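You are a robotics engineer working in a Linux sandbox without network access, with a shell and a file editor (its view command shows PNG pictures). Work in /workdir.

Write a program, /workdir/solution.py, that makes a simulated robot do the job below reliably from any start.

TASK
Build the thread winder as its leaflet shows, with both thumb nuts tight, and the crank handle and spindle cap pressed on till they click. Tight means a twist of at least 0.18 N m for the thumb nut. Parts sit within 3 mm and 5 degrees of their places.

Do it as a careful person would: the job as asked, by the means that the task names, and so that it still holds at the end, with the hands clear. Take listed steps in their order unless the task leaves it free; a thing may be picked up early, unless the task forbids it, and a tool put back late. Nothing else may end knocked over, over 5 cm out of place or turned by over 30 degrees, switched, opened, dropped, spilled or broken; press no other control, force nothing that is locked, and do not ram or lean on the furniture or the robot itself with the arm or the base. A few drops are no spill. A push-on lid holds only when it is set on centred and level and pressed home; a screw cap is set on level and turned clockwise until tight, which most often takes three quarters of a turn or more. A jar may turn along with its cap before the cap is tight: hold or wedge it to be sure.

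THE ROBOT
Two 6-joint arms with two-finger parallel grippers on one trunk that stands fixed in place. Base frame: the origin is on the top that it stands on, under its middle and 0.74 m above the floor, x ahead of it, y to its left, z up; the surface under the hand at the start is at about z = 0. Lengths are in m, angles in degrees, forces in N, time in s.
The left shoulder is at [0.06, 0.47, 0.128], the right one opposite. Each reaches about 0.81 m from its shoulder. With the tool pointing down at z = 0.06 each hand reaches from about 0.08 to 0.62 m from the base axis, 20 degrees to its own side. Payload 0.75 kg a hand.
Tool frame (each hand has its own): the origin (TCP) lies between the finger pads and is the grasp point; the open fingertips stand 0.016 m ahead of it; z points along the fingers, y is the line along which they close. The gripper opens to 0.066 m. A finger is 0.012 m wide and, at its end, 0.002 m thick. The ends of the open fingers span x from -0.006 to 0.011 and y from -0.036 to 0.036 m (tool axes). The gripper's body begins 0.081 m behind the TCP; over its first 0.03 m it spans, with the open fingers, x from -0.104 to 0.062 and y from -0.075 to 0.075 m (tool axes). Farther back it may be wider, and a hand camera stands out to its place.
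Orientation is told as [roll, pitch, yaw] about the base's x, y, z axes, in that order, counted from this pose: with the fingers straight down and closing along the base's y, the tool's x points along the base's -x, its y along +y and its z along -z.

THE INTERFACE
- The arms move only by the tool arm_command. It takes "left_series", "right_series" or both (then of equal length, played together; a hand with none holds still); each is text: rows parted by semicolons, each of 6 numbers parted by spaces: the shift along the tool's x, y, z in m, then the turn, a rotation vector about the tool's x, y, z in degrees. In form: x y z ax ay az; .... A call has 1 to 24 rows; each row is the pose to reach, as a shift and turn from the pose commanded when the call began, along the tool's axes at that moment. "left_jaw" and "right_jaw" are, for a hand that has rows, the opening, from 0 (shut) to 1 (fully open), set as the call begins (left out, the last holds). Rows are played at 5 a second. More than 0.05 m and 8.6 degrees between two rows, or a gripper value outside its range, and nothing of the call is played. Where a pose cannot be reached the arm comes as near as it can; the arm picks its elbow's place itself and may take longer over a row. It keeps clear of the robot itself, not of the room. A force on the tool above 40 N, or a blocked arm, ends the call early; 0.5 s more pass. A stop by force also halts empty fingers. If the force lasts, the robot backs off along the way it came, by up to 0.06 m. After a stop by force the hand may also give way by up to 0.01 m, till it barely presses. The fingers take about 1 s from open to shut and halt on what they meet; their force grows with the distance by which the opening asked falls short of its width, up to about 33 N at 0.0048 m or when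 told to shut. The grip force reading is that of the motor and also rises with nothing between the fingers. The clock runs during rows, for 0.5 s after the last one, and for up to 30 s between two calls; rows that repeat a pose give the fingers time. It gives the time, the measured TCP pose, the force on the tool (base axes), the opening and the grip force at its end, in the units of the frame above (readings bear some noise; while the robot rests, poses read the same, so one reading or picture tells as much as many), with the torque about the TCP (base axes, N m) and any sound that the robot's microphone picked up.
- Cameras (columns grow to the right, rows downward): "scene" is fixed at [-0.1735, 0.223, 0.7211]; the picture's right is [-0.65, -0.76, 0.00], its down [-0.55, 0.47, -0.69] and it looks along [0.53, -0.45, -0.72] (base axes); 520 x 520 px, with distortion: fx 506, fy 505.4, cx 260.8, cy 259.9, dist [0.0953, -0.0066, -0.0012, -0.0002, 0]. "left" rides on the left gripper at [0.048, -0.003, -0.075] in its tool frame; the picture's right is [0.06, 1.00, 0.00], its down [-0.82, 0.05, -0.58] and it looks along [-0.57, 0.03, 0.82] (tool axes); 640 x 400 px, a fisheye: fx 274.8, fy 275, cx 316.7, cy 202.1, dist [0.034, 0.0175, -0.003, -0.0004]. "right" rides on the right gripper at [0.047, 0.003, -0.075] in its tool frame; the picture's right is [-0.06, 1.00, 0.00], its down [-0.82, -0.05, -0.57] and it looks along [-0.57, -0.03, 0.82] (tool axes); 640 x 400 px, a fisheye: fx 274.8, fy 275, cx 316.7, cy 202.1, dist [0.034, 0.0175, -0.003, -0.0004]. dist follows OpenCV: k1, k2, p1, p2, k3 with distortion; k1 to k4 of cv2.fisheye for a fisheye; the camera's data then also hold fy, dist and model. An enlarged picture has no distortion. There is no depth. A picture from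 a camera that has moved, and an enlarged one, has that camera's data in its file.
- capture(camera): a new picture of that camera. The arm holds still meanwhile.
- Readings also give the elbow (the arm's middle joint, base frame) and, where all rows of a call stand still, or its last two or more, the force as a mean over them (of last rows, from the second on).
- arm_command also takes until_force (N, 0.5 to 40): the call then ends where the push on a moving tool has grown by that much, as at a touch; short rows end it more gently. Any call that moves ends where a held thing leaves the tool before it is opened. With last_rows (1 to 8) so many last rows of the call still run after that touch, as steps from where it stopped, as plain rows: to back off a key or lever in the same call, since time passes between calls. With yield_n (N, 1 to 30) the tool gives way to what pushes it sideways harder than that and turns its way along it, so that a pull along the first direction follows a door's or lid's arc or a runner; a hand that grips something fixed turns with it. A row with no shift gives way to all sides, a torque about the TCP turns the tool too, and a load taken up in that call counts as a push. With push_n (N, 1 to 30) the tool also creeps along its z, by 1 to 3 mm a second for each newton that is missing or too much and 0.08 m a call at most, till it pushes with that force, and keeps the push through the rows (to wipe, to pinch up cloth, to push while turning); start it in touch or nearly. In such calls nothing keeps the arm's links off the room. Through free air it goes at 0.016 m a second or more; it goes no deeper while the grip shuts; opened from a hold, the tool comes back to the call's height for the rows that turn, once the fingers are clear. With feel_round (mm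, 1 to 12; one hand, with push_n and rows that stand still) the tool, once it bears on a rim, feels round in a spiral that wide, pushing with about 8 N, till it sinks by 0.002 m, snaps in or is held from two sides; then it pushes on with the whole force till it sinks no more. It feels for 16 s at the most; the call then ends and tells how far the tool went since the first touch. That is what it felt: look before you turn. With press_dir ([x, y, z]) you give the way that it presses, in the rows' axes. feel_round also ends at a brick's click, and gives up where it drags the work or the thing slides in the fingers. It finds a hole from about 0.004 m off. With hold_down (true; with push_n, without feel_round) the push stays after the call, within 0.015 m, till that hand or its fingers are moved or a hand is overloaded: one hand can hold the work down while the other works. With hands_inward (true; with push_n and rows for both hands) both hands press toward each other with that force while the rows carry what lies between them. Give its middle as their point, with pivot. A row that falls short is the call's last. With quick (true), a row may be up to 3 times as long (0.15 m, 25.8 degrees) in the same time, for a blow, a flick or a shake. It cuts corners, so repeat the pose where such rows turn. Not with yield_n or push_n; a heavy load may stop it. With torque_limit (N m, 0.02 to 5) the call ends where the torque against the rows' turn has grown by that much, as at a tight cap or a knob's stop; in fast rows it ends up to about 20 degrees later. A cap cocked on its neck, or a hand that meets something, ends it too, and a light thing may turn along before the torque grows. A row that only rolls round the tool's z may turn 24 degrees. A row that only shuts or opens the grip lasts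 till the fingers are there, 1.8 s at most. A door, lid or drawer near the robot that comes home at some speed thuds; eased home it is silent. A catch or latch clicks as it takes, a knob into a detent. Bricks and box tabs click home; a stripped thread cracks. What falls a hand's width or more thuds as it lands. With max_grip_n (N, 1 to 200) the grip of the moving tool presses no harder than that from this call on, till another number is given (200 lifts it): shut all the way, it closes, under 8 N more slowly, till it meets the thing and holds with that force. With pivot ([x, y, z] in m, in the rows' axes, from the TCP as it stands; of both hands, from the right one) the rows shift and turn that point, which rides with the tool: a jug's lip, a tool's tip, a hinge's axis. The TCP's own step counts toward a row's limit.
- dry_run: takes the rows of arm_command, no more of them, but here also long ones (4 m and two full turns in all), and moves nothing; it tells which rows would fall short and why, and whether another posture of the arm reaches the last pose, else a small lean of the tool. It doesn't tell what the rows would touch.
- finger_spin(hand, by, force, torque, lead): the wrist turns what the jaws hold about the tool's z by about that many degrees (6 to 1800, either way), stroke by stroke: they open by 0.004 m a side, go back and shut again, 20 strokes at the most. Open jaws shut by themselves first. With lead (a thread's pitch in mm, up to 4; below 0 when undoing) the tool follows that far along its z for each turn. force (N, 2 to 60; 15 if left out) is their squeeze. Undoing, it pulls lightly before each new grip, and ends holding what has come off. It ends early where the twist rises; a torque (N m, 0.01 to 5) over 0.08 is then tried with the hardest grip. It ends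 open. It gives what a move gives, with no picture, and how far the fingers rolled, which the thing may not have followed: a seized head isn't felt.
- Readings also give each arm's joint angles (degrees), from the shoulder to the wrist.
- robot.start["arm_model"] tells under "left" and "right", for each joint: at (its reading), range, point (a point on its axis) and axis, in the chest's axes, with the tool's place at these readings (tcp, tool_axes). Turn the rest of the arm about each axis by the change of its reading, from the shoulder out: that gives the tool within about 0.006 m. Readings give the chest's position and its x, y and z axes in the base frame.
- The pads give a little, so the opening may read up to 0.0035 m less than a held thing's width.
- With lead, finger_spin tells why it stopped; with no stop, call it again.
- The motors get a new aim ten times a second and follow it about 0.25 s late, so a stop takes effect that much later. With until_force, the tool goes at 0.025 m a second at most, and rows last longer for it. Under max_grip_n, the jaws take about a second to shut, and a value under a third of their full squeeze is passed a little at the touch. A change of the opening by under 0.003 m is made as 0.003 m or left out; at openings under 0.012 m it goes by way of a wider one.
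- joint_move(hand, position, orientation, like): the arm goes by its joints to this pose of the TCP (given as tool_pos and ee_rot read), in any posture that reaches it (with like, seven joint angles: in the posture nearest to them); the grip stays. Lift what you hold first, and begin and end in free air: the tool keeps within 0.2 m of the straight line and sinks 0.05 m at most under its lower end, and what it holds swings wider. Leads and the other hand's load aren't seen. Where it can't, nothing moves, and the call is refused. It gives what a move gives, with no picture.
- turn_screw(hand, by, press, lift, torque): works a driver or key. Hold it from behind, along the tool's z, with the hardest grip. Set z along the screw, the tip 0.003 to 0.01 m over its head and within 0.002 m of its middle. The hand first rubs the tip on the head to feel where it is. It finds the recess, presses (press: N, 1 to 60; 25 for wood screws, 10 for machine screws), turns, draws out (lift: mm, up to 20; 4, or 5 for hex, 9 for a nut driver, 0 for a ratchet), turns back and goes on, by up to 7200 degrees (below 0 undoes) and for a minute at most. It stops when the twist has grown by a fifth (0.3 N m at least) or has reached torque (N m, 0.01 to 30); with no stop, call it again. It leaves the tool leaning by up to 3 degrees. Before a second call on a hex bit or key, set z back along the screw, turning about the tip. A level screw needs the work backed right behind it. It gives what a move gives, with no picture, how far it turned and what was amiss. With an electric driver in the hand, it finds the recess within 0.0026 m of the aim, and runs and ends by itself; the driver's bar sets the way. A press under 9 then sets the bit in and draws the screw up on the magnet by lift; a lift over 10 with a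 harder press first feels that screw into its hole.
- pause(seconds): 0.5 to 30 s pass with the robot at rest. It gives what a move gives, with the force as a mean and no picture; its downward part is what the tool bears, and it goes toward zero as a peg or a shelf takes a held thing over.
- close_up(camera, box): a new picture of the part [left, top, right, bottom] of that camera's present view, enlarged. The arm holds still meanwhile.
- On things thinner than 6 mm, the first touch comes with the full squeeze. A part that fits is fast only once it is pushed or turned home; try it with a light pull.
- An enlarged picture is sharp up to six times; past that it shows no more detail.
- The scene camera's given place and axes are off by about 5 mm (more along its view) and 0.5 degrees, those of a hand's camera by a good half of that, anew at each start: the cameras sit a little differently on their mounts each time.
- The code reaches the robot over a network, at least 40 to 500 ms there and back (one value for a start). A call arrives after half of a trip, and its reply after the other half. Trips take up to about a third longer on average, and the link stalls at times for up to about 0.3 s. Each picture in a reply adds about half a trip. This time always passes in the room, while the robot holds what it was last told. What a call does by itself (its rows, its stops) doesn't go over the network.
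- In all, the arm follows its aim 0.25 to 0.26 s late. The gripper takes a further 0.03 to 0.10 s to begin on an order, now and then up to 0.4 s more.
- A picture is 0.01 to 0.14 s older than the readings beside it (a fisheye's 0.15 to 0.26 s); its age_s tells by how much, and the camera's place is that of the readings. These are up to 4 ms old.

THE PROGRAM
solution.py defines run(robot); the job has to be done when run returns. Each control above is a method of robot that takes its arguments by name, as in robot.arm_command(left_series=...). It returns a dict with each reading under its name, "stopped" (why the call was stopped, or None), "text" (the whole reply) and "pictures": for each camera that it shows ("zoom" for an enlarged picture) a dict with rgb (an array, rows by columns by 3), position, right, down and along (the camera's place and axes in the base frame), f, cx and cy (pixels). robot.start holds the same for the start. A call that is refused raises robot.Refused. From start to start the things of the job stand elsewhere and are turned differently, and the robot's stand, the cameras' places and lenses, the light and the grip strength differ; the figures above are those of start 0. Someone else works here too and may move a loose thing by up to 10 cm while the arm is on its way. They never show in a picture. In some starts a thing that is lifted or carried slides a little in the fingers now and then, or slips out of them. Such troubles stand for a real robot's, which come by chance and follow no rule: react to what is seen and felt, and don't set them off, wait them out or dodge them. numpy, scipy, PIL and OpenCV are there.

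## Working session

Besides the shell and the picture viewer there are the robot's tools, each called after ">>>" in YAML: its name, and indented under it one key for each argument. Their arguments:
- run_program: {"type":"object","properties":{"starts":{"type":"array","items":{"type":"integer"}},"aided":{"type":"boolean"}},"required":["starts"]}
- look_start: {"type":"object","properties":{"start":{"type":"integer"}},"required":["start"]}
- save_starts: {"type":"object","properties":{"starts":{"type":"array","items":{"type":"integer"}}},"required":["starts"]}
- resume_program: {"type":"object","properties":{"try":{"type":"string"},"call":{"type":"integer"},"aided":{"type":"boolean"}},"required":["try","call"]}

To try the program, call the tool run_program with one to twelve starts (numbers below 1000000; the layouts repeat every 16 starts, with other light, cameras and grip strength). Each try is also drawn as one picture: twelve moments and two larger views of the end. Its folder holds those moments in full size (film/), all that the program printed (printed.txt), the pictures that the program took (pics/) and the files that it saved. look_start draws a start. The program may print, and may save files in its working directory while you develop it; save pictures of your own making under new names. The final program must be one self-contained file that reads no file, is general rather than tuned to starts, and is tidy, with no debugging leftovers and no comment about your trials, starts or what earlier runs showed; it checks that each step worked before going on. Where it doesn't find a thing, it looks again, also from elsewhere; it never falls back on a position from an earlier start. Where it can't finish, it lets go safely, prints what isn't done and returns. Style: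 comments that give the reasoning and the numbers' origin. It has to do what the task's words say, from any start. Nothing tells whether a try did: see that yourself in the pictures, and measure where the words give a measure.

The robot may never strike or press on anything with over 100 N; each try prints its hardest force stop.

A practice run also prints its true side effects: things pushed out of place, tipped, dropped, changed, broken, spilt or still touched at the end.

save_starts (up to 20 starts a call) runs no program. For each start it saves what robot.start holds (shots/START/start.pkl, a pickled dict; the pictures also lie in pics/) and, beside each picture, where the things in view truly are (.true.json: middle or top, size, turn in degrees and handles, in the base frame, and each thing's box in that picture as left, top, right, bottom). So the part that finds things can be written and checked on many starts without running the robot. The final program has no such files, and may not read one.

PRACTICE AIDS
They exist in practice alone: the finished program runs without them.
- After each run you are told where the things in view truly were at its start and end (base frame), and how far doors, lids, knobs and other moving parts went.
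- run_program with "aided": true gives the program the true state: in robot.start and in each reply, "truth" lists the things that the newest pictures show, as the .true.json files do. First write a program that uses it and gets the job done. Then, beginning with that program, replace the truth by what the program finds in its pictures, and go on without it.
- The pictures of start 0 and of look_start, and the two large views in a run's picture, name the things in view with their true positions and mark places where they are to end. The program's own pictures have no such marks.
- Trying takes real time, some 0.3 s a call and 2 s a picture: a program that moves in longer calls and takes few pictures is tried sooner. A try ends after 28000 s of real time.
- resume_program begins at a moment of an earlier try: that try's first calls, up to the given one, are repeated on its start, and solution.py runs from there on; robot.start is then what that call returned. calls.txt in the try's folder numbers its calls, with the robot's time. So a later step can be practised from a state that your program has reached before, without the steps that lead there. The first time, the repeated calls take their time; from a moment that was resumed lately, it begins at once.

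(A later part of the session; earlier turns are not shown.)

```bash
cd /workdir; cat src/c_vision.py src/d_finder.py
```

```text
# ---------------------------------------------------------------- fitting shapes to pictures

class View:
    """A picture (the fisheye's own or an enlarged, undistorted part) and the pose of its camera."""

    def __init__(self, picture):
        self.rgb = picture["rgb"]
        self.fisheye = picture["dist"] if picture.get("model") == "fisheye" else None
        self.focal = np.array([picture["f"], picture.get("fy", picture["f"])])
        # Laid over an enlarged picture, the fisheye's own lies 0.37 pixels up and to the left.
        self.centre = np.array([picture["cx"], picture["cy"]]) - (0 if self.fisheye is None else 0.37)
        self.size = np.array(self.rgb.shape[1::-1])
        axes = nearest_rotation(np.c_[picture["right"], picture["down"], picture["along"]])
        self.pose = frame(axes, 1000 * np.array(picture["position"]))
        self.cache = {}

    def pixels(self, points):
        """Where points in the camera's frame show."""
        if self.fisheye is None:
            return points[..., :2] / np.maximum(points[..., 2:], 1) * self.focal + self.centre
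        radius = np.hypot(points[..., 0], points[..., 1]) + 1e-9
        angle = np.arctan2(radius, points[..., 2])
        bent = angle * np.polyval([*self.fisheye[::-1], 1], angle * angle)
        return points[..., :2] * (bent / radius)[..., None] * self.focal + self.centre

    def project(self, points):
        return self.pixels(apply(inv(self.pose), points))

    def shows(self, pixels):
        inside = ((pixels > 3) & (pixels < self.size - 4)).all(-1)
        if self.fisheye is not None:  # the picture is black outside the lens's circle
            inside &= np.linalg.norm((pixels - self.centre) / self.focal, axis=-1) < 1.1
        return inside

    def smooth(self, sigma):
        """The square root evens out the contrast of dark and bright edges."""
        if sigma not in self.cache:
            self.cache[sigma] = cv2.GaussianBlur(22 * np.sqrt(self.rgb.astype(np.float32) + 12), (0, 0), sigma)
        return self.cache[sigma]

    def grain(self, sigma):
        """Direction (as a doubled angle) and presence of edges, spread over sigma pixels."""
        if ("grain", sigma) not in self.cache:
            image = self.smooth(0.8 if sigma < 2 else 1.2)
            gx, gy = cv2.Sobel(image, -1, 1, 0, scale=1 / 8), cv2.Sobel(image, -1, 0, 1, scale=1 / 8)
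            xx, yy, xy = [np.einsum("ijk,ijk->ij", a, b) for a, b in ((gx, gx), (gy, gy), (gx, gy))]
            field = np.dstack([xx - yy, 2 * xy, xx + yy]) / (xx + yy + 30)[..., None]
            self.cache["grain", sigma] = cv2.GaussianBlur(field, (0, 0), sigma) * sigma ** 0.7
        return self.cache["grain", sigma]


def sample(image, pixels):
    return cv2.remap(image, pixels.astype(np.float32), None, cv2.INTER_LINEAR, borderMode=cv2.BORDER_REPLICATE)


def outline(view, shape, pose, others):
    """The shape's visible edge points, with their pixels and their normals in the picture."""
    back, seen = inv(pose), inv(view.pose) @ pose
    points, tangents = shape.edges(apply(back, view.pose[:3, 3]), [moved(s, back) for s in others])
    ahead = apply(seen, points)
    pixels = view.pixels(ahead)
    along = unit(view.pixels(apply(seen, points + 0.1 * tangents)) - pixels)
    keep = view.shows(pixels) & (ahead[:, 2] > 5)
    return points[keep], pixels[keep], np.c_[along[keep, 1], -along[keep, 0]]


def sensitivity(view, pose, points, normals):
    """How far each edge point moves across its edge for a small twist of the shape."""
    seen = inv(view.pose) @ pose
    pixels = view.pixels(apply(seen, points))
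    steps = [0.01 * axis for axis in np.eye(3)] + [1e-4 * np.cross(axis, points) for axis in np.eye(3)]
    shifts = [((view.pixels(apply(seen, points + step)) - pixels) * normals).sum(1) for step in steps]
    return np.transpose(shifts) / np.repeat([0.01, 1e-4], 3)


def nearest_edges(view, pixels, normals, reach):
    """Offset and clearness (0 to 1) of the best edge within reach of each point, along its normal."""
    offsets = np.arange(-reach - 1, reach + 1.01, 0.5)
    probes = pixels[:, None] + offsets[:, None] * normals[:, None]
    along = np.c_[-normals[:, 1], normals[:, 0]][:, None]
    profile = sum(sample(view.smooth(0.7), probes + k * along) for k in (-1.2, 0, 1.2)) / 3
    slope = np.linalg.norm(profile[:, 2:] - profile[:, :-2], axis=-1)
    before, here, after = slope[:, :-2], slope[:, 1:-1], slope[:, 2:]
    clear = np.where((here >= before) & (here > after) & (here > 2), here / (here + 8), 0)
    best = np.arange(len(pixels)), (clear * np.exp(-2 * (offsets[2:-2] / reach) ** 2)).argmax(1)
    bend = np.minimum(before[best] - 2 * here[best] + after[best], -1e-6)
    return np.where(clear[best] > 0, offsets[2:-2][best[1]] + (before[best] - after[best]) / bend / 4, 0), clear[best]


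class Fit:
    """A pose, the share of the expected edges that was found there, and how well they fix it."""

    def __init__(self, pose, share=0.0, information=np.zeros((6, 6)), count=0):
        self.pose, self.share, self.information, self.count = pose, share, information, count


def spread(shift, tilt=0.0, yaw=0.0, height=None):
    """Standard deviations for a pose, from mm and degrees."""
    return np.maximum([shift, shift, shift if height is None else height, tilt * DEG, tilt * DEG, yaw * DEG], 1e-5)


def refine(shape, pose, views, doubt, others=(), prior=None, reaches=(6, 4, 2.5, 2)):
    """Robust least squares of the distances to the nearest edges, with the prior pose as a soft tie."""
    prior = pose if prior is None else prior
    for reach in reaches:
        rows = []
        for view in views:
            points, pixels, normals = outline(view, shape, pose, others)
            if len(points):
                rows.append(np.c_[sensitivity(view, pose, points, normals),
                                  np.transpose(nearest_edges(view, pixels, normals, reach))])
        if not rows:
            return Fit(pose)
        rows = np.concatenate(rows)
        moves, offsets, clear = rows[:, :6], rows[:, 6], rows[:, 7]
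        pull, step = untwist(inv(prior) @ pose) / doubt ** 2, np.zeros(6)
        for _ in range(5):
            weights = clear / (1 + (4 * (offsets - moves @ step) / reach) ** 2) / (reach / 2) ** 2
            information = moves.T @ (moves * weights[:, None])
            step = np.linalg.solve(information + np.diag(doubt ** -2), moves.T @ (weights * offsets) - pull)
        pose = pose @ twist(step)
    return Fit(pose, np.mean((abs(offsets - moves @ step) < 0.8) & (clear > 0.25)), information, len(rows))


def search(shape, pose, views, doubt, others=(), seed=0):
    """A random search, from blurred to sharp, for the pose whose edges lie best on the pictures'."""
    random = np.random.default_rng(seed)
    seen, speed = [], np.full(6, 1e-9)
    for view in views:
        points, _, normals = outline(view, shape, pose, others)
        some = random.permutation(len(points))[:200]
        if len(some) > 8:
            n = normals[some]
            seen.append((view, points[some], np.c_[n[:, 0] ** 2 - n[:, 1] ** 2, 2 * n.prod(1), np.full(len(n), 0.3)]))
            speed = np.maximum(speed, np.sqrt((sensitivity(view, pose, points[some], n) ** 2).mean(0)))
    if not seen:
        return pose
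    trials = np.r_[np.zeros((1, 6)), random.normal(size=(1200, 6)) * doubt]
    for blur in [b for b in (12, 6, 3) if b < norm(speed * doubt) / 3] + [1.5]:
        for narrowing in (0.8, 0.4):
            turns, scores = Rotation.from_rotvec(trials[:, 3:]).as_matrix(), 0
            for view, points, wanted in seen:
                there = inv(view.pose) @ pose
                ahead = points @ (there[:3, :3] @ turns).transpose(0, 2, 1) + apply(there, trials[:, :3])[:, None]
                scores = scores + np.einsum("ijk,jk->i", sample(view.grain(blur), view.pixels(ahead)), wanted)
            best = trials[np.argsort(-scores * np.exp(-0.02 * ((trials / doubt) ** 2).sum(1)))[:30]]
            step = np.minimum(blur * narrowing / speed, 0.4 * doubt)
            trials = np.r_[best, np.repeat(best, 12, 0) + random.normal(size=(360, 6)) * step]
    return pose @ twist(best[0])


def locate(shape, pose, views, doubt, others=(), enough=0.7, tries=2):
    """The best fit near the pose; further searches only while too few of the edges match."""
    best = Fit(pose)
    for seed in range(tries):
        fit = refine(shape, search(shape, pose, views, doubt, others, seed), views, doubt, others, pose)
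        best = max(best, fit, key=lambda f: f.share)
        if best.share >= enough:
            break
    return best


# ---------------------------------------------------------------- finding things

CELL = 2.0  # of the top view in which colour patches are sought
TABLE = np.dstack(np.meshgrid(np.arange(-20, 640, CELL), np.arange(-720, 260, CELL), indexing="ij"))


def colours(view):
    """Masks by colour, from the logarithms of red and blue over green.

    The wood has about (0.2, -0.3), grey things (0, 0); the light shifts these by up to 0.1.
    """
    if "colours" not in view.cache:
        light = np.log(cv2.GaussianBlur(view.rgb.astype(np.float32), (0, 0), 0.7) + 8)
        red, blue, bright = light[..., 0] - light[..., 1], light[..., 2] - light[..., 1], light.mean(2)
        wood = (red > 0.05) & (red < 0.4) & (blue < -0.13) & (blue > -0.5)
        level, warmth = [np.median(x[wood]) if wood.any() else usual for x, usual in ((bright, 5), (red - blue, 0.5))]
        grey = (red > -0.17) & (red < 0.25) & (red - blue < warmth - 0.27)
        view.cache["colours"] = {
            "blue": (red < -0.12) & (blue > 0.02), "red": (red > 0.5) & (blue > -0.2),
            "green": (red < -0.35) & (blue < -0.2), "yellow": (blue < -0.52) & (red < 0.38) & (red > -0.1),
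            "pale": grey & (bright > level - 0.15), "black": (red - blue < warmth - 0.2) & (bright < level - 0.4)}
    return view.cache["colours"]


def top_view(view, colour, height, others):
    """The plane at that height from above: 1 where it has the colour, -1 where not, 0 where unseen."""
    if "free" not in view.cache:
        view.cache["free"] = np.ones(view.rgb.shape[:2], np.float32)
        coarse = np.dstack(np.meshgrid(*[np.arange(0, n, 4) + 1.5 for n in view.size])).reshape(-1, 2)
        rays = unit(np.c_[(coarse - view.centre) / view.focal, np.ones(len(coarse))])
        far = apply(view.pose, 150 * rays)
        free = ~np.any([hidden(far, view.pose[:3, 3], solid, 1.0) for solid in others], axis=0)
        view.cache["free"] = cv2.resize(free.reshape(view.size[1] // 4, -1).astype(np.float32), tuple(view.size))
    pixels = view.project(np.dstack([TABLE, np.full(TABLE.shape[:2], height)]))
    return sample((2 * colours(view)[colour] - 1).astype(np.float32) * view.cache["free"], pixels) * view.shows(pixels)


def patches(kind, view, fingers, least=0.45):
    """Poses where the view shows a patch like the kind's top face, with another colour round it; best first."""
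    colour, height, length, width = kind.patch
    plane = top_view(view, colour, height + kind.lies, fingers)
    extent = int((np.hypot(length, width) + 10) / CELL)
    grid = CELL * np.dstack(np.meshgrid(*[np.arange(-extent, extent + 1)] * 2, indexing="ij"))
    yaws = np.arange(0, 2 * np.pi if width == 0 else np.pi, min(0.12, 7 / length)) if length else [0.0]
    if width == 0:  # the leaflet faces the robot, so its foot runs across
        yaws = np.pi / 2 + np.arange(-0.5, 0.5, 0.025)
    scores = []
    for yaw in yaws:
        along, aside = np.moveaxis(grid @ rot([0, 0, yaw])[:2, :2], 2, 0)
        out = np.maximum(abs(along) - length, abs(aside) - width) if length else np.hypot(along, aside) - width
        face, rim = out < -0.5, (out > 2) & (out < 8)
        if width == 0:
            face, rim = [(abs(along) < length) & (abs(aside - middle) < 5) for middle in (-5, 7)]
        scores.append(cv2.filter2D(plane, -1, (face / face.sum() - rim / rim.sum()) / 2, borderType=cv2.BORDER_CONSTANT))
    turn, score = np.argmax(scores, axis=0), np.max(scores, axis=0)
    peaks = np.argwhere((score > least) & (score == cv2.dilate(score, np.ones((9, 9)))))
    found = [(score[i, j], flat(*TABLE[i, j], kind.lies, yaws[turn[i, j]] - (np.pi / 2 if width == 0 else 0)))
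             for i, j in peaks]
    return sorted(found, key=lambda f: -f[0])


def identify(kind, pose, views, others, shift=2.5, tilt=0.3):
    """Fits the kind near a patch; the patch tells nothing of a turn, or only of half a turn."""
    long = kind.patch[2] > 0
    if long:
        turns, yaw = [0] if kind.name == "leaflet" else [0, np.pi], 3
    else:
        count = int(np.ceil(kind.period / (45 * DEG))) or 1
        turns, yaw = np.arange(count) * kind.period / count, kind.period / count / DEG / 2
    doubt = spread(2 * shift if long else shift, tilt, yaw, 0.6 * shift)
    fits = [locate(kind.shape, pose @ flat(yaw=turn), views, doubt, others, tries=1 + long) for turn in turns]
    return max(fits, key=lambda fit: fit.share)
```

```bash
cd /workdir; cat src/e_arm.py src/f_hand.py src/g_plan.py
```

```text
# ---------------------------------------------------------------- the arm

JOINTS = [0, 1, 3, 4, 5, 6]  # the third of the seven readings is no joint


class Kinematics:
    """The arm's joints as the start's model gives them."""

    def __init__(self, start, side):
        model, chest = start["arm_model"][side], 1000 * np.array(start["chest position"])
        self.zero = DEG * np.array(model["at"])[JOINTS]
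        self.limits = DEG * np.array(model["range"])[JOINTS].T
        self.axes = unit(np.array(model["axis"])[JOINTS])
        self.points = 1000 * np.array(model["point"])[JOINTS] + chest
        self.tool = frame(nearest_rotation(np.transpose(model["tool_axes"])), 1000 * np.array(model["tcp"]) + chest)

    def forward(self, joints):
        """The tool's pose and its Jacobian."""
        turn, shift, axes, points = np.eye(3), np.zeros(3), [], []
        for axis, point, angle in zip(self.axes, self.points, joints - self.zero):
            axes.append(turn @ axis)
            points.append(turn @ point + shift)
            turn = turn @ rot(axis * angle)
            shift = points[-1] - turn @ point
        pose = frame(turn, shift) @ self.tool
        return pose, np.c_[np.cross(axes, pose[:3, 3] - points), axes].T

    def solve(self, goal, joints):
        """The joint angles near the given ones that reach the goal, or None."""
        for _ in range(30):
            pose, jacobian = self.forward(joints)
            error = np.r_[goal[:3, 3] - pose[:3, 3], rotvec(goal[:3, :3] @ pose[:3, :3].T)]
            if norm(error[:3]) < 0.002 and norm(error[3:]) < 1e-5:
                return joints
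            step = np.linalg.solve(jacobian, error)
            joints = joints + step / max(1, abs(step).max() / 0.4)
        return None


class Calibration:
    """Joint offsets and the camera's mount, fitted so that all views of the base agree.

    The readings are off by degrees, but nearly all of that is one fixed offset in each joint.
    """

    def __init__(self, kinematics, mount):
        self.kinematics, self.offsets = kinematics, np.zeros(6)
        self.mount = self.finger_mount = mount
        self.bases, self.sightings = [], []

    def add(self, joints, camera, fit):
        """Takes in the base as fitted from this camera pose."""
        seen = inv(fit.pose) @ camera
        # Neighbouring edge points err alike, hence the factor; 0.3 mm and 0.08 degrees is the arm's play.
        lever = carried(fit.pose, camera)
        doubt = 8 * lever @ np.linalg.inv(fit.information + np.diag(spread(30, 10, 10) ** -2)) @ lever.T
        weight = np.linalg.inv(doubt + np.diag(spread(0.3, 0.08, 0.08) ** 2))
        self.sightings.append((joints, seen, weight, len(self.bases) - 1))
        for _ in range(4):
            self.improve()

    def improve(self):
        # Ties to what is known beforehand: small offsets, the mount as seen at the fingers, and
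        # a base that lies flat on the table.
        doubts = np.concatenate([np.full(6, 3 * DEG), spread(0.5, 0.3, 0.3)] + [spread(1e3, 0.05, 1e3, 0.5)] * len(self.bases))
        known = [self.offsets, untwist(inv(self.finger_mount) @ self.mount)]
        known += [untwist(inv(flat(b[0, 3], b[1, 3], 0, yaw_of(b))) @ b) for b in self.bases]
        normal, pull = np.diag(doubts ** -2), -np.concatenate(known) / doubts ** 2
        for joints, seen, weight, index in self.sightings:
            tool, jacobian = self.kinematics.forward(joints + self.offsets)
            camera, base = tool @ self.mount, self.bases[index]
            error = untwist(inv(camera) @ base @ seen)
            effect = np.zeros((6, len(doubts)))
            effect[:, :6] = carried(frame(at=tool[:3, 3]), camera) @ jacobian
            effect[:, 6:12] = np.eye(6)
            effect[:, 12 + 6 * index:18 + 6 * index] = -carried(base, camera)
            trust = weight / (1 + error @ weight @ error / 20)
            normal += effect.T @ trust @ effect
            pull += effect.T @ trust @ error
        step = np.linalg.solve(normal, pull).reshape(-1, 6)
        self.offsets = self.offsets + step[0]
        self.mount = self.mount @ twist(step[1])
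        self.bases = [base @ twist(change) for base, change in zip(self.bases, step[2:])]


def carried(source, target):
    """Turns a small twist of one frame into that of another frame which is fixed to it."""
    between = inv(target) @ source
    matrix = np.kron(np.eye(2), between[:3, :3])
    matrix[:3, 3:] = np.cross(between[:3, 3], between[:3, :3].T).T
    return matrix


class Hand:
    """The right arm, steered joint by joint, and its camera.

    A joint rests anywhere within the slack of its friction around its aim plus a sag. So each move
    aims past the goal by that slack, and its last row goes back to the middle, where nothing creeps.
    Slack and sag begin at their usual values and are learnt from where the joints come to rest.
    """

    STIFFNESS = 1000 * np.array([70, 115, 130, 70, 22, 22])  # N mm a radian, from pressing on the table

    def __init__(self, robot):
        self.robot, self.kinematics = robot, Kinematics(robot.start, "right")
        self.sag = DEG * np.array([0, 0.7, 0.5, 0, 0, 0])
        self.slack = DEG * np.array([0.3, 0.5, 0.4, 0.17, 0.15, 0.2])
        self.take(robot.start)
        self.aim, self.aim_known = self.read - self.sag, False
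        self.lens = View(robot.start["pictures"]["right"])
        self.calibration = Calibration(self.kinematics, inv(self.kinematics.forward(self.read)[0]) @ self.lens.pose)

    def take(self, reply):
        """The tool's pose is read more finely than the joints are, so they are worked back from it."""
        axes = Rotation.from_euler("xyz", reply["right_ee_rot"], degrees=True).as_matrix() @ DOWN
        rough = DEG * np.array(reply["right_joint angles"])[JOINTS]
        fine = self.kinematics.solve(frame(axes, 1000 * np.array(reply["right_tool_pos"])), rough)
        self.read = rough if fine is None else fine
        self.reply, self.gap = reply, 1000 * reply["right_finger_gap"]
        self.twist = -axes[:, 2] @ reply["right_torque"]  # N m against a clockwise roll
        return reply

    @property
    def joints(self):
        return self.read + self.calibration.offsets

    @property
    def pose(self):
        return self.kinematics.forward(self.joints)[0]

    def reach(self, goal, near=None):
        """Joint angles for the pose, or None; a nearly straight elbow would not follow well."""
        if near is None:
            dx, dy, _ = apply(goal, (0, 0, -200)) - self.kinematics.points[0]
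            bearing = np.arctan2(dy, dx)
            near = np.array([bearing, 0.5, 1.1, 0, 1.6, wrap(bearing - yaw_of(goal @ frame(DOWN)))])
        joints = self.kinematics.solve(goal, near)
        if joints is None:
            return None
        low, high = self.kinematics.limits + DEG * np.array([[3, 3, 8, 3, 3, 3], [-3, -3, -3, -3, -8, -3]])
        read = joints - self.calibration.offsets
        return joints if (read > low).all() and (read < high).all() and joints[2] > low[2] else None

    def play(self, aims, pace=40, **options):
        """Plays joint aims as rows, with more rows between them where a step would be too long."""
        forward, rows, last = self.kinematics.forward, [], self.aim
        for aim in aims:
            speeds = np.array([forward(joints)[1] @ (aim - last) for joints in np.linspace(last, aim, 5)])
            count = int(np.linalg.norm(speeds.reshape(-1, 2, 3) / [[pace], [7.4 * DEG]], axis=2).max()) + 1
            rows += list(np.linspace(last, aim, count + 1)[1:])
            last = aim
        for part in np.array_split(rows, (len(rows) + 23) // 24):
            back = inv(forward(self.aim)[0])
            steps = [untwist(back @ forward(aim)[0]) / np.repeat([1000, DEG], 3) for aim in part]
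            self.take(self.robot.arm_command(right_series="; ".join(" ".join(f"{v:.6f}" for v in s) for s in steps), **options))
            self.aim = part[-1]
            log("      play", len(part), "t", self.reply["time_s"], "F", self.reply["right_contact_force"], "gap %.1f" % self.gap, "off", (self.read - self.aim - self.sag) / DEG, self.reply["stopped"] or "", *extra(self.reply))  # dev
            if self.reply["stopped"] or "out of reach" in self.reply["text"]:
                self.aim, self.aim_known = self.read - self.sag, False
                return False
        return True

    def swing(self, pose):
        """Goes by the joints to a pose as it is read; the aim is then known for certain."""
        angles = Rotation.from_matrix(pose[:3, :3] @ DOWN).as_euler("xyz", degrees=True)
        self.take(self.robot.joint_move(hand="right", position=list(pose[:3, 3] / 1000), orientation=list(angles)))
        aim = self.kinematics.solve(pose, self.read)
        self.aim, self.aim_known = self.read - self.sag if aim is None else aim, True

    def follow(self, path, learn=True, **options):
        """Moves through the joint angles of the path."""
        aims, last = [], self.joints
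        for joints in path:
            way = np.sign(joints - last) * (abs(joints - last) > 0.06 * DEG)
            middle = joints - self.calibration.offsets - self.sag
            aims.append(middle + way * self.slack)
            last = joints
        done = self.play(aims + [aims[-1], middle], **options)
        miss = path[-1] - self.joints
        if done and learn and abs(miss).max() < 2 * DEG:
            self.sag -= 0.3 * miss * abs(way)
            self.slack = np.clip(self.slack + 0.05 * way * miss, 0.05 * DEG, 0.9 * DEG)
        return done

    def through(self, poses, **options):
        path = [self.joints]
        for pose in poses:
            path.append(self.kinematics.solve(pose, path[-1]))
            if path[-1] is None:
                raise Trouble("a pose on the way is out of reach")
        return self.follow(path[1:], **options)

    def line(self, goal, step=12, **options):
        """Moves the tool straight to the pose."""
        start = self.pose
        change = untwist(inv(start) @ goal)
        shares = np.linspace(0, 1, int(max(norm(change[:3]) / step, norm(change[3:]) / (7 * DEG))) + 2)[1:]
        return self.through([start @ twist(share * change) for share in shares], **options)

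    def error(self, goal, points):
        """How far the worst of these points of the tool is from its place; height counts a third."""
        return np.linalg.norm((apply(self.pose, points) - apply(goal, points)) * (1, 1, 1 / 3), axis=1).max()

    def settle(self, goal, points, within, tries=5, learn=True):
        self.line(goal, learn=learn)
        trace = [self.error(goal, points)]  # dev
        for _ in range(tries):
            if self.error(goal, points) < within:
                break
            self.line(goal)
            trace.append(self.error(goal, points))  # dev
        log("    settle", np.array(trace), "sag", self.sag / DEG, "slack", self.slack / DEG)  # dev
        return self.error(goal, points)

    def press(self, goal, force):
        """Aims at the pose with a downward force on top; aiming deeper instead would push sideways too."""
        joints = self.kinematics.solve(goal, self.joints)
        aim = joints - self.calibration.offsets - self.sag - force * self.kinematics.forward(joints)[1][2] / self.STIFFNESS
        return self.play([aim, aim], pace=3)

    def jaws(self, gap, **options):
        self.play([self.aim], right_jaw=min(gap / 66, 1), **options)
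        return self.gap

    def rest(self):
        self.take(self.robot.pause(seconds=0.5))

    def fingers(self):
        return [moved(solid, self.pose) for solid in finger_shape(self.gap).solids]

    def box(self, points, least=50):
        """A square part of the camera's picture that holds the points, or None."""
        self.lens.pose = self.pose @ self.calibration.mount
        pixels = self.lens.project(np.asarray(points))
        half = np.clip(np.ptp(pixels, axis=0).max() / 2 + 8, least, 180)
        middle = np.clip((pixels.min(0) + pixels.max(0)) / 2, np.array([60, 0]) + half, np.array([580, 400]) - half)
        return [int(v) for v in np.r_[middle - half, middle + half]]

    def look(self, *boxes):
        """Enlarged pictures (the whole one for None); taken again if a joint slipped meanwhile."""
        for _ in range(3):
            before = self.pose
            views = [View(self.robot.close_up(camera="right", box=box)["pictures"]["zoom"] if box else
                          self.robot.capture(camera="right")["pictures"]["right"]) for box in boxes]
            self.rest()
            if self.error(before, [(0, 0, 60)]) < 0.5:
                break
            log("    look again", self.error(before, [(0, 0, 60)]))  # dev
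        for view in views:
            view.pose = self.pose @ self.calibration.mount
        return views


# ---------------------------------------------------------------- planning

PAD = 4.5  # the middle of the pads lies this far off the tool's axis, toward the camera
BODY = [corners((-104, 62), (-75, 75), (-81, -111)),  # as the robot's data give it
        corners((30, 68), (-22, 22), (-62, -100)),  # the camera
        corners((-55, 55), (-55, 55), (-111, -245))]  # the wrist


class Room:
    """Tells how far the gripper, and what it holds, stay from the things, the table and the robot itself.

    The robot's own limits are from dry runs: the first joint stops at 76.7 degrees, the fingers are
    kept out of a rounded square about the arm's foot, and the camera's mast stands at the origin.
    """

    MAST = np.array([(0, 0, z, 50) for z in range(0, 400, 15)])

    def __init__(self, hand, things, gap, load=()):
        self.hand, self.bulk = hand, np.concatenate([thing.bulk() for thing in things] + [self.MAST])
        solids = finger_shape(gap).solids + [hull(box) for box in BODY] + list(load)
        self.planes, self.starts = np.concatenate(solids), np.cumsum([0] + [len(solid) for solid in solids[:-1]])
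        self.fingers = np.concatenate([corners((0.5 - 0.363 * back, 10.5 + 0.25 * back), np.array([-1, 1]) * (gap / 2 + 2 + 0.47 * back),
                                               [16 - back]) for back in range(0, 76, 15)])

    def at(self, joints, floor=-np.inf):
        """What lies wholly under the floor does not count."""
        kinematics, read = self.hand.kinematics, joints - self.hand.calibration.offsets
        tool = kinematics.forward(joints)[0]
        near = (self.bulk[:, 2] > floor) & (np.hypot(*(self.bulk[:, :2] - tool[:2, 3]).T) < 260)
        points = apply(inv(tool), self.bulk[near, :3])
        distances = np.maximum.reduceat(points @ self.planes[:, :3].T + self.planes[:, 3], self.starts, axis=1)
        x, y, z = abs(apply(kinematics.forward(read)[0], self.fingers) - kinematics.points[0] * (1, 1, 0)).T
        return min((distances.min(1) - self.bulk[near, 3]).min(initial=99), apply(tool, np.concatenate(BODY))[:, 2].min(),
                   np.max([x, y, (x + y) / 1.52, z + 10], axis=0).min() - 104, 400 * (76.3 * DEG - read[0]))


def lifted(pose, by):
    return flat(z=by) @ pose


def backed(tool, by):
    return tool @ flat(z=-by)


def grasp(kind, yaw, pitch, higher=0.0):
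    """The tool's pose on the part; a positive pitch leans the body toward the camera's side."""
    axes = rot([0, 0, yaw]) @ rot([0, -pitch, 0]) @ DOWN
    tips = kind.tips + higher
    depth = np.clip((kind.height - tips) / 2, 3, 8)
    tool = frame(axes, -axes @ (PAD, 0, 16 - depth))
    return lifted(tool, tips - apply(tool, [(0, 0, 16), (11, 0, 16)])[:, 2].min())


def raised(hand, joints, level):
    """The same pose at that height, drawn in toward the shoulder as far as the reach asks."""
    pose = hand.kinematics.forward(joints)[0]
    inward = np.r_[unit((hand.kinematics.points[0] - pose[:3, 3])[:2]), 0]
    for shift in range(0, 240, 12):
        found = hand.reach(frame(at=shift * inward + UP * max(level - pose[2, 3], 0)) @ pose, joints)
        if found is not None:
            return found
    return joints


def between(a, b, step=2.5 * DEG):
    """Joint angles from a to b; the wrist's joints swing things less than the arm's do."""
    return np.linspace(a, b, int(abs((b - a) * (1, 1, 1, 0.4, 0.4, 0.4)).max() / step) + 2)[1:]


def route(hand, room, goal):
    """Up, across and down to the goal's joint angles, no higher than it takes to pass with room to spare."""
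    start, ways = hand.joints, []
    low = min(hand.kinematics.forward(joints)[0][2, 3] for joints in (start, goal))
    ends = room.at(start), room.at(goal)
    for rise in (0, 20, 45, 75, 110, 150):
        way = [start, raised(hand, start, low + rise), raised(hand, goal, low + rise), goal]
        steps = np.concatenate([between(a, b) for a, b in zip(way[:-1], way[1:])])
        places = np.array([hand.kinematics.forward(joints)[0][:3, 3] for joints in (start, *steps, goal)])
        # 18 mm are wanted on the way, and less only close to an end that has less itself.
        wanted = np.min([0.8 * end + 0.15 * np.linalg.norm(places[1:-1] - place, axis=1)
                         for end, place in zip(ends, places[[0, -1]])], axis=0)
        ways.append((min(np.array([room.at(joints) for joints in steps]) - np.minimum(wanted, 18)), way))
        if ways[-1][0] >= 0:
            break
    spare, way = max(ways, key=lambda w: w[0])
    log("    route rise", rise, "spare %.1f" % spare, "ends", np.array(ends))  # dev
    return way[1:]
```

```bash
cd /workdir; cat src/h_build.py; cat dev/common.py dev/r1.py dev/r2.py build.py; cat dev/load.py; cat dev/selfc.py | head -80
```

```text
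# ---------------------------------------------------------------- the job

class Place:
    """Where a part goes: on which host, where its underside ends and first meets the pin, and at what turn."""

    def __init__(self, name, host, xy, seat, entry, yaw=None, snug=None):
        self.kind, self.host, self.xy, self.seat, self.entry = KINDS[name], host, xy, seat, entry
        self.snug = snug or entry
        self.yaw = None if yaw is None else yaw * DEG


def on_pin(name, seat, yaw=None, pin=None):
    x, y, _, tip = PINS[pin or name]
    return Place(name, "base", (x, y), seat, tip, yaw)


# The leaflet's steps. The gears' turns put a tooth of the white gear into a gap on either side.
PLACES = [on_pin("red gear", 17.8, 7.5), on_pin("green gear", 17.8, 15), on_pin("white gear", 17.8, 0),
          on_pin("sleeve", 16, pin="stud A"), on_pin("sleeve", 16, pin="stud B"),
          Place("bridge", "base", (-39.55, 0.35), 33.1, 116.8, 0, snug=58.8),
          on_pin("thumb nut", 40.6, pin="stud A"), on_pin("thumb nut", 40.6, pin="stud B"),
          Place("core", "green gear", (0, 0), 26, 99), Place("crank", "red gear", (0, 0), 41, 52, 0),
          Place("cap", "green gear", (0, 0), 88, 99),
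          on_pin("tension disc", 16), on_pin("tension disc", 25), on_pin("thread guide", 16, 0), on_pin("spool", 16)]

NUDGES = [(0, 0, 0), (0, 0, 0), (1, 0, 1), (-1, 0, -1), (0, 1, 1), (0, -1, -1)]
WHOLE = [140, 10, 500, 370]  # the part of the picture that the fingers and the lens's rim leave free


class Builder:
    def __init__(self, robot):
        self.robot, self.hand = robot, Hand(robot)
        self.things, self.held, self.grip = [], None, None

    def named(self, name):
        return [thing for thing in self.things if thing.kind.name == name]

    @property
    def base(self):
        return self.named("base")[0]

    def others(self, thing):
        return [other for other in self.things if other is not thing and other is not self.held]

    def screens(self, thing, views):
        """The solids that may stand between the camera and the thing."""
        eye, solids = views[0].pose[:3, 3], self.hand.fingers()
        points = thing.bulk()[::3, :3]
        for other in self.things:
            if other is not thing:
                solids += [solid for solid in other.solids() if hidden(points, eye, solid, 6).any()]
        return solids

    def fit(self, thing, views, doubt, enough=0.7, tries=2):
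        screens = self.screens(thing, views)
        fit = locate(thing.kind.shape, thing.pose, views, doubt, screens, enough, tries)
        log("    fit", thing.kind.name, "share %.2f n %d" % (fit.share, fit.count), "moved", vec(inv(thing.pose) @ fit.pose), "sd", np.sqrt(np.diag(np.linalg.inv(fit.information / 8 + np.diag(doubt ** -2)))) / np.repeat([1, DEG], 3))  # dev
        snap(thing.kind.name, views, [(thing.kind.shape, fit.pose, screens)])  # dev
        return fit

    def shift_base(self, pose):
        change = pose @ inv(self.base.pose)
        for thing in self.things:
            if thing.fitted:
                thing.pose = change @ thing.pose

    def load(self):
        return [moved(solid, self.grip) for solid in self.held.kind.shape.solids] if self.held else []

    def room(self, gap):
        return Room(self.hand, self.others(None), gap, self.load())

    def travel(self, goal, gap=None):
        """Takes the tool to the pose, over whatever is in the way."""
        hand = self.hand
        joints = hand.reach(goal)
        if joints is None:
            raise Trouble("a pose is out of reach")
        if not hand.aim_known:
            hand.swing(hand.kinematics.forward(hand.read - hand.sag)[0])
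        way = route(hand, self.room(max(hand.gap, gap or 0)), joints)
        # The arm trails its aim; a corner that is given twice is not cut.
        if not hand.follow([way[0], way[0], way[1], way[1], way[2]], **({"right_jaw": gap / 66} if gap else {})):
            raise Trouble("the arm was stopped on its way")

    # ---- taking a part

    def ease(self, room, floor, tool, *aways):
        """The room that the gripper has on its straight ways in and out, up to the 14 mm that are plenty."""
        joints = self.hand.reach(tool)
        outside = [None if joints is None else self.hand.reach(away, joints) for away in aways]
        if any(end is None for end in outside):
            return -99
        spare = min(14, room.at(joints, floor), *[room.at(step, floor) for end in outside for step in np.linspace(end, joints, 3, False)])
        return spare - 0.3 * abs(joints[5]) - 0.1 * max(0, abs(joints[5]) / DEG - 150) - 0.1 * max(0, 35 - joints[2] / DEG)

    def seat(self, place, yaw):
        """The part's pose in its place; the yaw counts from the base's x."""
        host = self.named(place.host)[0].pose
        return host @ flat(*place.xy, place.seat, yaw - yaw_of(inv(self.base.pose) @ host))

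    def choose(self, thing, place):
        """The grasp, and the part's turn in its place, that leave the most room at both ends."""
        kind, others = thing.kind, self.others(thing)
        taking, leaving = Room(self.hand, others, self.opening(kind)), Room(self.hand, others, kind.width + 8)
        turns = np.arange(0, 2 * np.pi, kind.across or 15 * DEG)
        ends = turns if place.yaw is None else place.yaw + np.arange(0, 2 * np.pi, kind.period)
        best = (-50, None, None)
        for pitch in (0, 8, -8, 15, -15, 22, -22, 30, 38, 45):
            cost, known = 0.25 * abs(pitch), {}
            if best[0] > 13 - cost:
                break
            for turn in turns:
                tool = grasp(kind, turn, pitch * DEG)
                source = thing.pose @ tool
                first = self.ease(taking, thing.pose[2, 3] + kind.tips - 1, source, backed(source, self.hover(kind)))
                for end in ends if first - cost > best[0] - 1 else ():
                    key = round(wrap(turn + end) / (5 * DEG))
                    if key not in known:
                        seat = self.seat(place, end)
                        known[key] = self.ease(leaving, seat[2, 3] + kind.tips - 1, seat @ tool, backed(seat @ tool, self.hover(kind)),
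                                               lifted(seat @ tool, place.entry - place.seat + 14))
                    score = min(first, known[key]) + 0.05 * (first + known[key] - 28) - cost
                    if score > best[0]:
                        best = (score, tool, end)
                        note = (pitch, turn / DEG, end / DEG, first, known[key])  # dev
        if best[1] is None:
            raise Trouble(f"the {kind.name} is out of reach")
        log("  choose", kind.name, "score %.1f" % best[0], "pitch,turn,end,src,dst", np.array(note), "at", thing.pose[:3, 3])  # dev
        return best[1:]

    @staticmethod
    def opening(kind):
        return min(kind.width + 18, 66)

    @staticmethod
    def hover(kind):
        return max(45, kind.height - kind.tips + 15)

    def pick(self, thing, place):
        hand, kind = self.hand, thing.kind
        tool, end = self.choose(thing, place)
        self.travel(backed(thing.pose @ tool, self.hover(kind)), self.opening(kind))
        views = hand.look(hand.box(thing.bulk()[:, :3], 70))
        fit = self.fit(thing, views, spread(4, 0.5, 0 if not kind.period else 10 if kind.name == 'thumb nut' else 3, 2))
        if fit.share < 0.5:
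            raise Trouble(f"the {kind.name} is not where it was")
        thing.pose = fit.pose
        goal = thing.pose @ tool
        hand.line(backed(goal, self.hover(kind)))
        hand.settle(goal, [(0, 0, 10)], 0.9)
        hand.jaws(0)
        log("  gripped", hand.gap, hand.reply["right_grasp_force"])  # dev
        if abs(hand.gap - kind.width + 1.5) > 3:
            raise Trouble(f"the fingers missed the {kind.name}")
        self.held, self.grip = thing, inv(hand.pose) @ thing.pose
        self.grip[1, 3] = 0 if kind.name != "crank" else self.grip[1, 3]
        away = hand.reach(lifted(hand.pose, 20), hand.joints)
        hand.line(backed(hand.pose, 25) if away is None else lifted(hand.pose, 20))
        return end

    # ---- setting it in its place

    def vantage(self, above, host, entry):
        """A free pose near the one above the place, from which the host's edges fix its entry best."""
        hand, room = self.hand, self.room(self.hand.gap)
        start, choices = hand.reach(above), [(9.0, above)]
        if start is None:
            raise Trouble("the place is out of reach")
        axes = rot([0, 0, yaw_of(above @ frame(DOWN))])
        own = finger_shape(hand.gap).solids + self.load()
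        around = [solid for thing in self.others(host) if thing.fitted for solid in thing.solids()]
        lever, least = carried(host.pose, entry), min(10, room.at(start) - 1)
        for shift in corners((0, 14, 28, 45), (0, -25, 25), (0, 22, 50)):
            pose = frame(at=axes @ shift) @ above
            joints = hand.reach(pose, start)
            if joints is None or min(room.at(step) for step in np.linspace(joints, start, 3, False)) < least:
                continue
            hand.lens.pose = pose @ hand.calibration.mount
            points, _, normals = outline(hand.lens, host.kind.shape, host.pose, [moved(solid, pose) for solid in own] + around)
            moves = sensitivity(hand.lens, host.pose, points, normals)
            doubt = lever @ np.linalg.inv(moves.T @ moves / 12 + np.diag(spread(2, 0.5, 1, 1.5) ** -2)) @ lever.T
            # The readings drift by about 0.4 mm over 100 mm of the way back.
            choices.append((np.sqrt(doubt[0, 0] + doubt[1, 1]) + 0.004 * norm(shift), pose))
            if choices[-1][0] == min(c[0] for c in choices): note = shift  # dev
        log("    vantage", len(choices), "cost %.2f" % min(c[0] for c in choices), note)  # dev
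        return min(choices, key=lambda choice: choice[0])[1]

    def sight(self, place, end):
        """Measures the part in the fingers and its place, from a little beside that."""
        hand, thing, host = self.hand, self.held, self.named(place.host)[0]
        entry = lifted(self.seat(place, end), place.entry - place.seat)
        self.travel(self.vantage(lifted(entry, 14) @ inv(self.grip), host, entry))
        thing.pose = hand.pose @ self.grip
        views = hand.look(None, hand.box(np.r_[thing.bulk()[:, :3], [entry[:3, 3]]]))
        thing.pose = hand.pose @ self.grip
        fit = self.fit(thing, views[1:], spread(1, 1.5, 3 if thing.kind.period else 0, 0.8))
        thing.pose, self.grip = fit.pose, inv(hand.pose) @ fit.pose
        self.shift_base(self.fit(self.base, views, spread(2, 0.3, 0.7, 1.5)).pose)
        if host is not self.base:
            host.pose = self.fit(host, views, spread(0.3, 0.7, 2, 0.2)).pose

    def insert(self, place, end, until=-2.0):
        """Lowers the part in short steps; where it is held up, it is lifted a little and tried a bit aside.

        Every move lands about 0.6 mm off and the pins' chamfers catch 1.5 mm, so now and then one misses.
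        """
        hand, kind = self.hand, self.held.kind
        seat, long = self.seat(place, end), kind.name == "bridge"
        points = apply(self.grip, [(-100, 0, 0), (100, 0, 0)] if long else [(0, 0, 0)])
        turn = 0.4 * DEG if long else 3 * DEG if kind.name == "white gear" else 0
        top = height = place.snug - place.seat
        hand.line(lifted(seat, place.entry - place.seat + 12) @ inv(self.grip))
        for x, y, yaw in NUDGES:
            def goal(level):
                return seat @ flat(x, y, level, yaw * turn) @ inv(self.grip)

            free, height = height >= top - 1, height + 3
            hand.settle(goal(height), points, 0.55, 5 if free else 0, free)
            while True:
                height = max(height - 4.5, until)
                hand.line(goal(height), learn=False)
                now = (inv(seat) @ hand.pose @ self.grip)[:3, 3]
                log("    down %.1f" % height, vec(inv(seat) @ hand.pose @ self.grip))  # dev
                if now[2] > until + 4.5 and (now[2] > height + 3.8 or now[2] > top - 1 and np.hypot(*(now[:2] - (x, y))) > 2.2):
                    break
                if height == until:
                    return True
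            height = now[2]
        hand.line(goal(place.entry - place.seat + 12))
        return False

    def release(self):
        hand, thing = self.hand, self.held
        thing.pose, thing.fitted, self.held = hand.pose @ self.grip, True, None
        hand.jaws(min(thing.kind.width + 10, 66))
        hand.line(backed(hand.pose, self.hover(thing.kind)))

    def verify(self, thing, place, end):
        views = self.hand.look(None, self.hand.box(thing.bulk()[:, :3], 70))
        self.shift_base(self.fit(self.base, views, spread(2, 0.3, 0.7, 1.5)).pose)
        thing.pose = self.seat(place, end)
        thing.pose = self.fit(thing, views[1:], spread(0.5, 1, 0 if not thing.kind.period else 10 if thing.kind.name == 'thumb nut' else 3, 3)).pose

    def mount(self, place):
        thing = min((t for t in self.named(place.kind.name) if not t.fitted), key=lambda t: t.pose[0, 3])
        end = self.pick(thing, place)
        for _ in range(3):
            self.sight(place, end)
            if self.insert(place, end, 3.5 if place.kind.name == 'thumb nut' else -2):
                break
        else:
            raise Trouble(f"the {place.kind.name} does not go on")
        self.release()
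        self.verify(thing, place, end)
        if place.kind.name == "thumb nut":
            self.tighten(thing, place)
            self.verify(thing, place, end)
        if place.kind.name in ("crank", "cap"):
            self.press_home(thing)
            self.verify(thing, place, end)

    # ---- fastening

    def stroke_range(self, nut):
        """The tool's poses on the nut, in clockwise steps of 5 degrees, through the longest free stroke."""
        hand, room = self.hand, Room(self.hand, self.others(nut), nut.kind.width + 8)
        centre = flat(*nut.pose[:3, 3])
        rolls = []
        for yaw in np.arange(0, 360, 5) * DEG:
            tool = centre @ grasp(nut.kind, yaw, 0, -0.5)
            joints = hand.reach(tool)
            if joints is not None and room.at(joints, nut.pose[2, 3] + 4) > 3:
                rolls.append((joints[5], tool))
        rolls.sort(key=lambda roll: roll[0])
        runs = np.split(np.arange(len(rolls)), np.flatnonzero(np.diff([roll for roll, _ in rolls]) > 7 * DEG) + 1)
        run = max(runs, key=len)
        log("  stroke runs", [(round(rolls[r[0]][0] / DEG), round(rolls[r[-1]][0] / DEG)) for r in runs])  # dev
        spare = max(len(run) - 29, 0) // 2
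        return [rolls[i][1] for i in run[spare:spare + 29]]

    def tighten(self, nut, place):
        hand = self.hand
        nut.pose = self.seat(place, 0)
        stroke = self.stroke_range(nut)
        turned, free, height = 0, [], 5.8
        self.travel(lifted(stroke[len(stroke) // 2], 30), nut.kind.width + 8)
        hand.line(lifted(stroke[len(stroke) // 2], height))
        back = stroke[len(stroke) // 2::-1]
        while turned < 8 * 360:
            hand.through([lifted(tool, height) for tool in back], right_jaw=(nut.kind.width + 8) / 66)
            hand.settle(lifted(stroke[0], height), [(0, 0, 10)], 0.8, 2)
            hand.jaws(0)
            log("  stroke", turned, "gap", hand.gap, vec(inv(lifted(stroke[0], height)) @ hand.pose))  # dev
            steps = [stroke[1:]] if turned + 5 * len(stroke) < 5.3 * 360 else np.array_split(stroke[1:], len(stroke) // 2)
            for step in steps:
                hand.through([lifted(tool, height - 0.5) for tool in step], learn=False)
                turned += 5 * len(step)
                free.append(hand.twist)
                log("    twist %d %.2f gap %.1f" % (turned, hand.twist, hand.gap))  # dev
                if hand.twist > np.median(free) + 0.22:
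                    hand.jaws(nut.kind.width + 8)
                    hand.line(lifted(hand.pose, 30))
                    return
            hand.jaws(nut.kind.width + 8)
            height, back = max(5.8 - turned / 360, 0), stroke[::-1]
        raise Trouble("a thumb nut does not get tight")

    def press_home(self, thing):
        hand, room = self.hand, Room(self.hand, self.others(None), 0)
        top = flat(*apply(thing.pose, (0, 0, 15.2)))
        tools = [top @ frame(rot([0, 0, yaw]) @ DOWN) @ flat(-5.5, 0, -16) for yaw in np.arange(0, 360, 15) * DEG]
        tool = max(tools, key=lambda tool: self.ease(room, top[2, 3] + 2, tool, lifted(tool, 20)))
        self.travel(lifted(tool, 15), 0.01)
        hand.settle(lifted(tool, 3), [(5.5, 0, 16)], 0.8)
        for force in (0, 6, 10, 14, 18, 22, 26, 30):
            hand.press(tool, force)
            log("    press", force, vec(inv(tool) @ hand.pose), hand.reply["right_contact_force"], extra(hand.reply), [k for k in hand.reply if not k.startswith(("left", "right"))])  # dev
            if "snap" in hand.reply["text"]:
                break
        hand.press(tool, 0)
        hand.line(lifted(tool, 45), right_jaw=0.6)

    # ---- getting ready

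    def swing(self, x, y, z, pitch=0, yaw=0):
        self.hand.swing(frame(rot([0, 0, yaw * DEG]) @ rot([0, pitch * DEG, 0]) @ DOWN, (x, y, z)))
        self.hand.rest()

    def calibrate(self):
        hand, calibration, base = self.hand, self.hand.calibration, self.base
        x, y = base.pose[:2, 3]
        for count, pose in enumerate(((x + 20, y, 270, 15), (x - 20, y, 150), (x, y + 50, 150, 0, -90), (x, y - 50, 150, 0, 90),
                                      (x, y + 60, 150, 20, -60), (x + 20, y - 200, 270, 15))):
            self.swing(*pose)
            if count == 0:
                view = hand.look([190, 90, 450, 350])[0]
                view.pose = calibration.mount
                fit = locate(finger_shape(hand.gap), np.eye(4), [view], spread(2.5, 1, 1))
                calibration.mount = calibration.finger_mount = inv(fit.pose) @ calibration.mount
                calibration.bases.append(base.pose)
            views = hand.look(None)
            fit = locate(base.kind.shape, base.pose, views, spread(6, 2, 2) if count else spread(20, 3, 4), hand.fingers(), tries=4)
            log("  calib", count, "share %.2f" % fit.share, vec(inv(base.pose) @ fit.pose))  # dev
            calibration.add(hand.read, views[0].pose, fit)
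            base.pose = calibration.bases[-1]
        log("  offsets", calibration.offsets / DEG, "mount", vec(inv(calibration.finger_mount) @ calibration.mount))  # dev

def save(b,robot,k,**more):
    st=dict(things=[(t.kind.name,t.pose,t.fitted) for t in b.things],hand={k:v for k,v in b.hand.__dict__.items() if k in('sag','slack','aim','aim_known')},cal={k:v for k,v in b.hand.calibration.__dict__.items() if k!='kinematics'},start=b.start0,n=robot.n,k=k,held=None if b.held is None else b.things.index(b.held),grip=b.grip,more=more)
    pickle.dump(st,open('state%s.pkl'%k,'wb'))
    log('=== step',k,'call',robot.n,'t',b.hand.reply['time_s'],'cpu %.0f'%time.process_time())
def fresh(robot):
    robot=Counter(robot);b=Builder(robot);b.start0=robot.start
    robot.joint_move(hand='left',position=[0.2,0.4,0.28],orientation=[0,0,0])
    truth=true_things(robot.start['truth']);b.things=[Thing(KINDS[n],T) for n,T in truth]+[Thing(KINDS['leaflet'],flat(500,-210))];b.base.fitted=True
    b.calibrate();G=b.base.pose@inv(truth[0][1]);log('base vs truth',vec(inv(truth[0][1])@b.base.pose))
    for t in b.things[1:]: t.pose=G@t.pose
    return robot,b,0
def resumed(robot,path):
    st=pickle.load(open(path,'rb'));now=robot.start;robot=Counter(robot,st['n']);robot.start=st['start'];b=Builder(robot);b.start0=st['start']
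    b.hand.take(now);b.hand.__dict__.update(st['hand']);b.hand.calibration.__dict__.update(st['cal'])
    for n,T,f in st['things']: t=Thing(KINDS[n],T);t.fitted=f;b.things.append(t)
    if st.get('held') is not None: b.held=b.things[st['held']];b.grip=st['grip']
    b.more=st.get('more')
    return robot,b,st['k']
def run(robot):
    import traceback
    robot,b,k0=resumed(robot,RESUME) if RESUME else fresh(robot)
    try:
        for k in range(k0,LAST):
            save(b,robot,k)
            b.mount(PLACES[k])
        save(b,robot,LAST)
    except Exception: log(traceback.format_exc());print('failed',traceback.format_exc()[-200:])
RESUME='/workdir/runs/030_start0/state9.pkl';LAST=15
def run(robot):
    robot.joint_move(hand='left',position=[0.2,0.4,0.28],orientation=[0,0,0])
    robot.joint_move(hand='right',position=[0.3,-0.62,0.3],orientation=[0,0,-30])
    lens=View(robot.start['pictures']['scene']);out={'truth':robot.start['truth'],'scene':robot.start['pictures']['scene'],'zooms':[]}
    tiles=[((70,620),(-600,120))]+[((x,x+240),(y,y+260)) for x in (70,280) for y in (-600,-370,-140)]
    for xs,ys in tiles:
        p=lens.project(np.array(corners(xs,ys,(0,60))));mid=(p.min(0)+p.max(0))/2;half=min(np.ptp(p,axis=0).max()/2,259);mid=np.clip(mid,half,520-half)
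        box=[int(v) for v in np.r_[mid-half,mid+half]];r=robot.close_up(camera='scene',box=box);out['zooms'].append(r['pictures']['zoom']);log(box,r['pictures']['zoom']['rgb'].shape)
    out['truth2']=r.get('truth')
    pickle.dump(out,open('scene.pkl','wb'))
"""python3 build.py [dev FILE]: joins src/ into solution.py; without 'dev' the lines marked '# dev' are left out."""
import glob,sys
dev=len(sys.argv)>1
text=''.join(open(f).read() for f in sorted(glob.glob('/workdir/src/[a-z]_*.py')))
if dev: text=open('/workdir/dev/devtools.py').read()+text+open('/workdir/dev/common.py').read()+(open(sys.argv[2]).read() if len(sys.argv)>2 else '')
else: text=''.join(l for l in text.splitlines(True) if not l.rstrip().endswith('# dev')).rstrip()+'\n'
open('/workdir/solution.py','w').write(text);compile(text,'solution.py','exec')
# dev helper: executes the source parts into the caller's namespace
import glob,pickle,sys,time,json
sys.path.insert(0,'/workdir')
for _f in sorted(glob.glob('/workdir/src/[a-z]_*.py')): exec(compile(open(_f).read(),_f,'exec'))
from mont import mont
def log(*a): print(*a)
def snap(*a): pass
np.set_printoptions(suppress=True,linewidth=200,precision=2)
def draw(view,items,scale=1):
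    img=cv2.resize(view.rgb,None,fx=scale,fy=scale,interpolation=cv2.INTER_CUBIC)
    for it in items:
        P,uv,n=outline(view,it[0],it[1],it[2] if len(it)>2 else ())
        if len(P)==0: continue
        d,c=nearest_edges(view,uv,n,2)
        for u,dd,cc in zip(uv,d,c):
            cv2.circle(img,tuple(int(v) for v in ((u+0.5)*scale-0.5)*16),12,(0,255,0) if abs(dd)<0.8 and cc>0.25 else (255,0,255),-1,cv2.LINE_AA,4)
    return img
NAMES={'winder base':'base','large red gear':'red gear','white gear':'white gear','green spindle gear':'green gear','bridge plate':'bridge','spacer sleeve':'sleeve','empty yellow core':'core','thread guide':'thread guide','tension disc':'tension disc','teal thread spool':'spool','thumb nut':'thumb nut','crank handle':'crank','spindle cap':'cap'}
def true_things(truth):
    out=[]
    for t in truth:
        if t['name'] not in NAMES: continue
        k=NAMES[t['name']];T=flat(t['centre'][0]*1000,t['centre'][1]*1000,t['foot_top_z'][0]*1000,t['yaw']*DEG)
        if k=='crank': T=T@flat(18.6)
        out.append((k,T))
    return out
def vec(T): return untwist(T)*[1,1,1,1/DEG,1/DEG,1/DEG]
def scatter(x,y,c=None,title='',size=(520,400),rad=2):
    x,y=np.asarray(x,float),np.asarray(y,float);c=np.zeros(len(x)) if c is None else np.asarray(c,float)
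    W,H=size;img=np.full((H,W,3),255,np.uint8)
    def ticks(a,b):
        s=10**np.floor(np.log10((b-a+1e-9)/4));s*=[k for k in (1,2,5,10) if (b-a)/(s*k)<9][0];return np.arange(np.ceil(a/s)*s,b+1e-9,s)
    X=lambda v:int(45+(v-x.min())/(np.ptp(x)+1e-9)*(W-60));Y=lambda v:int(H-25-(v-y.min())/(np.ptp(y)+1e-9)*(H-50))
    for t in ticks(x.min(),x.max()): cv2.line(img,(X(t),20),(X(t),H-20),(225,225,225));cv2.putText(img,'%g'%round(t,4),(X(t)-10,H-6),0,0.38,(0,0,0))
    for t in ticks(y.min(),y.max()): cv2.line(img,(40,Y(t)),(W,Y(t)),(225,225,225));cv2.putText(img,'%g'%round(t,4),(2,Y(t)+4),0,0.38,(0,0,0))
    col=cv2.applyColorMap(np.uint8(255*(c-c.min())/(np.ptp(c)+1e-9))[:,None],cv2.COLORMAP_JET)[:,0,::-1]
    for a,b,k in zip(x,y,col): cv2.circle(img,(X(a),Y(b)),rad,tuple(int(v) for v in k),-1,cv2.LINE_AA)
    cv2.putText(img,title+' (blue %.3g..red %.3g)'%(c.min(),c.max()),(45,13),0,0.42,(0,0,0));return img
exec(open('/workdir/dev/load.py').read())
import re,collections
data=[];why=collections.Counter()
for f in ('dev/probe.pkl','dev/probe2.pkl','dev/probe3.pkl'):
    st,out=pickle.load(open('/workdir/'+f,'rb'));K=Kinematics(st,'right')
    for zone,A,B,t in out:
        m=re.match(r"right hand would fall short: row 3 \(row 3: (.*?); short by ([\d.]+) m and ([\d.]+) deg",t)
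        if not m: why[zone,'other '+t[29:60]]+=1;continue
        why[zone,m[1]]+=1
        if float(m[3])>0.5: continue
        P=B.copy();P[:3,3]+=unit(A[:3,3]-B[:3,3])*float(m[2])*1000
        dx,dy,_=apply(P,(0,0,-200))-K.points[0];be=np.arctan2(dy,dx)
        q=K.solve(P,np.array([be,0.5,1.1,0,1.6,wrap(be-yaw_of(P@frame(DOWN)))]))
        data.append((zone,m[1],P,q,26 if '3' in f else 66))
```

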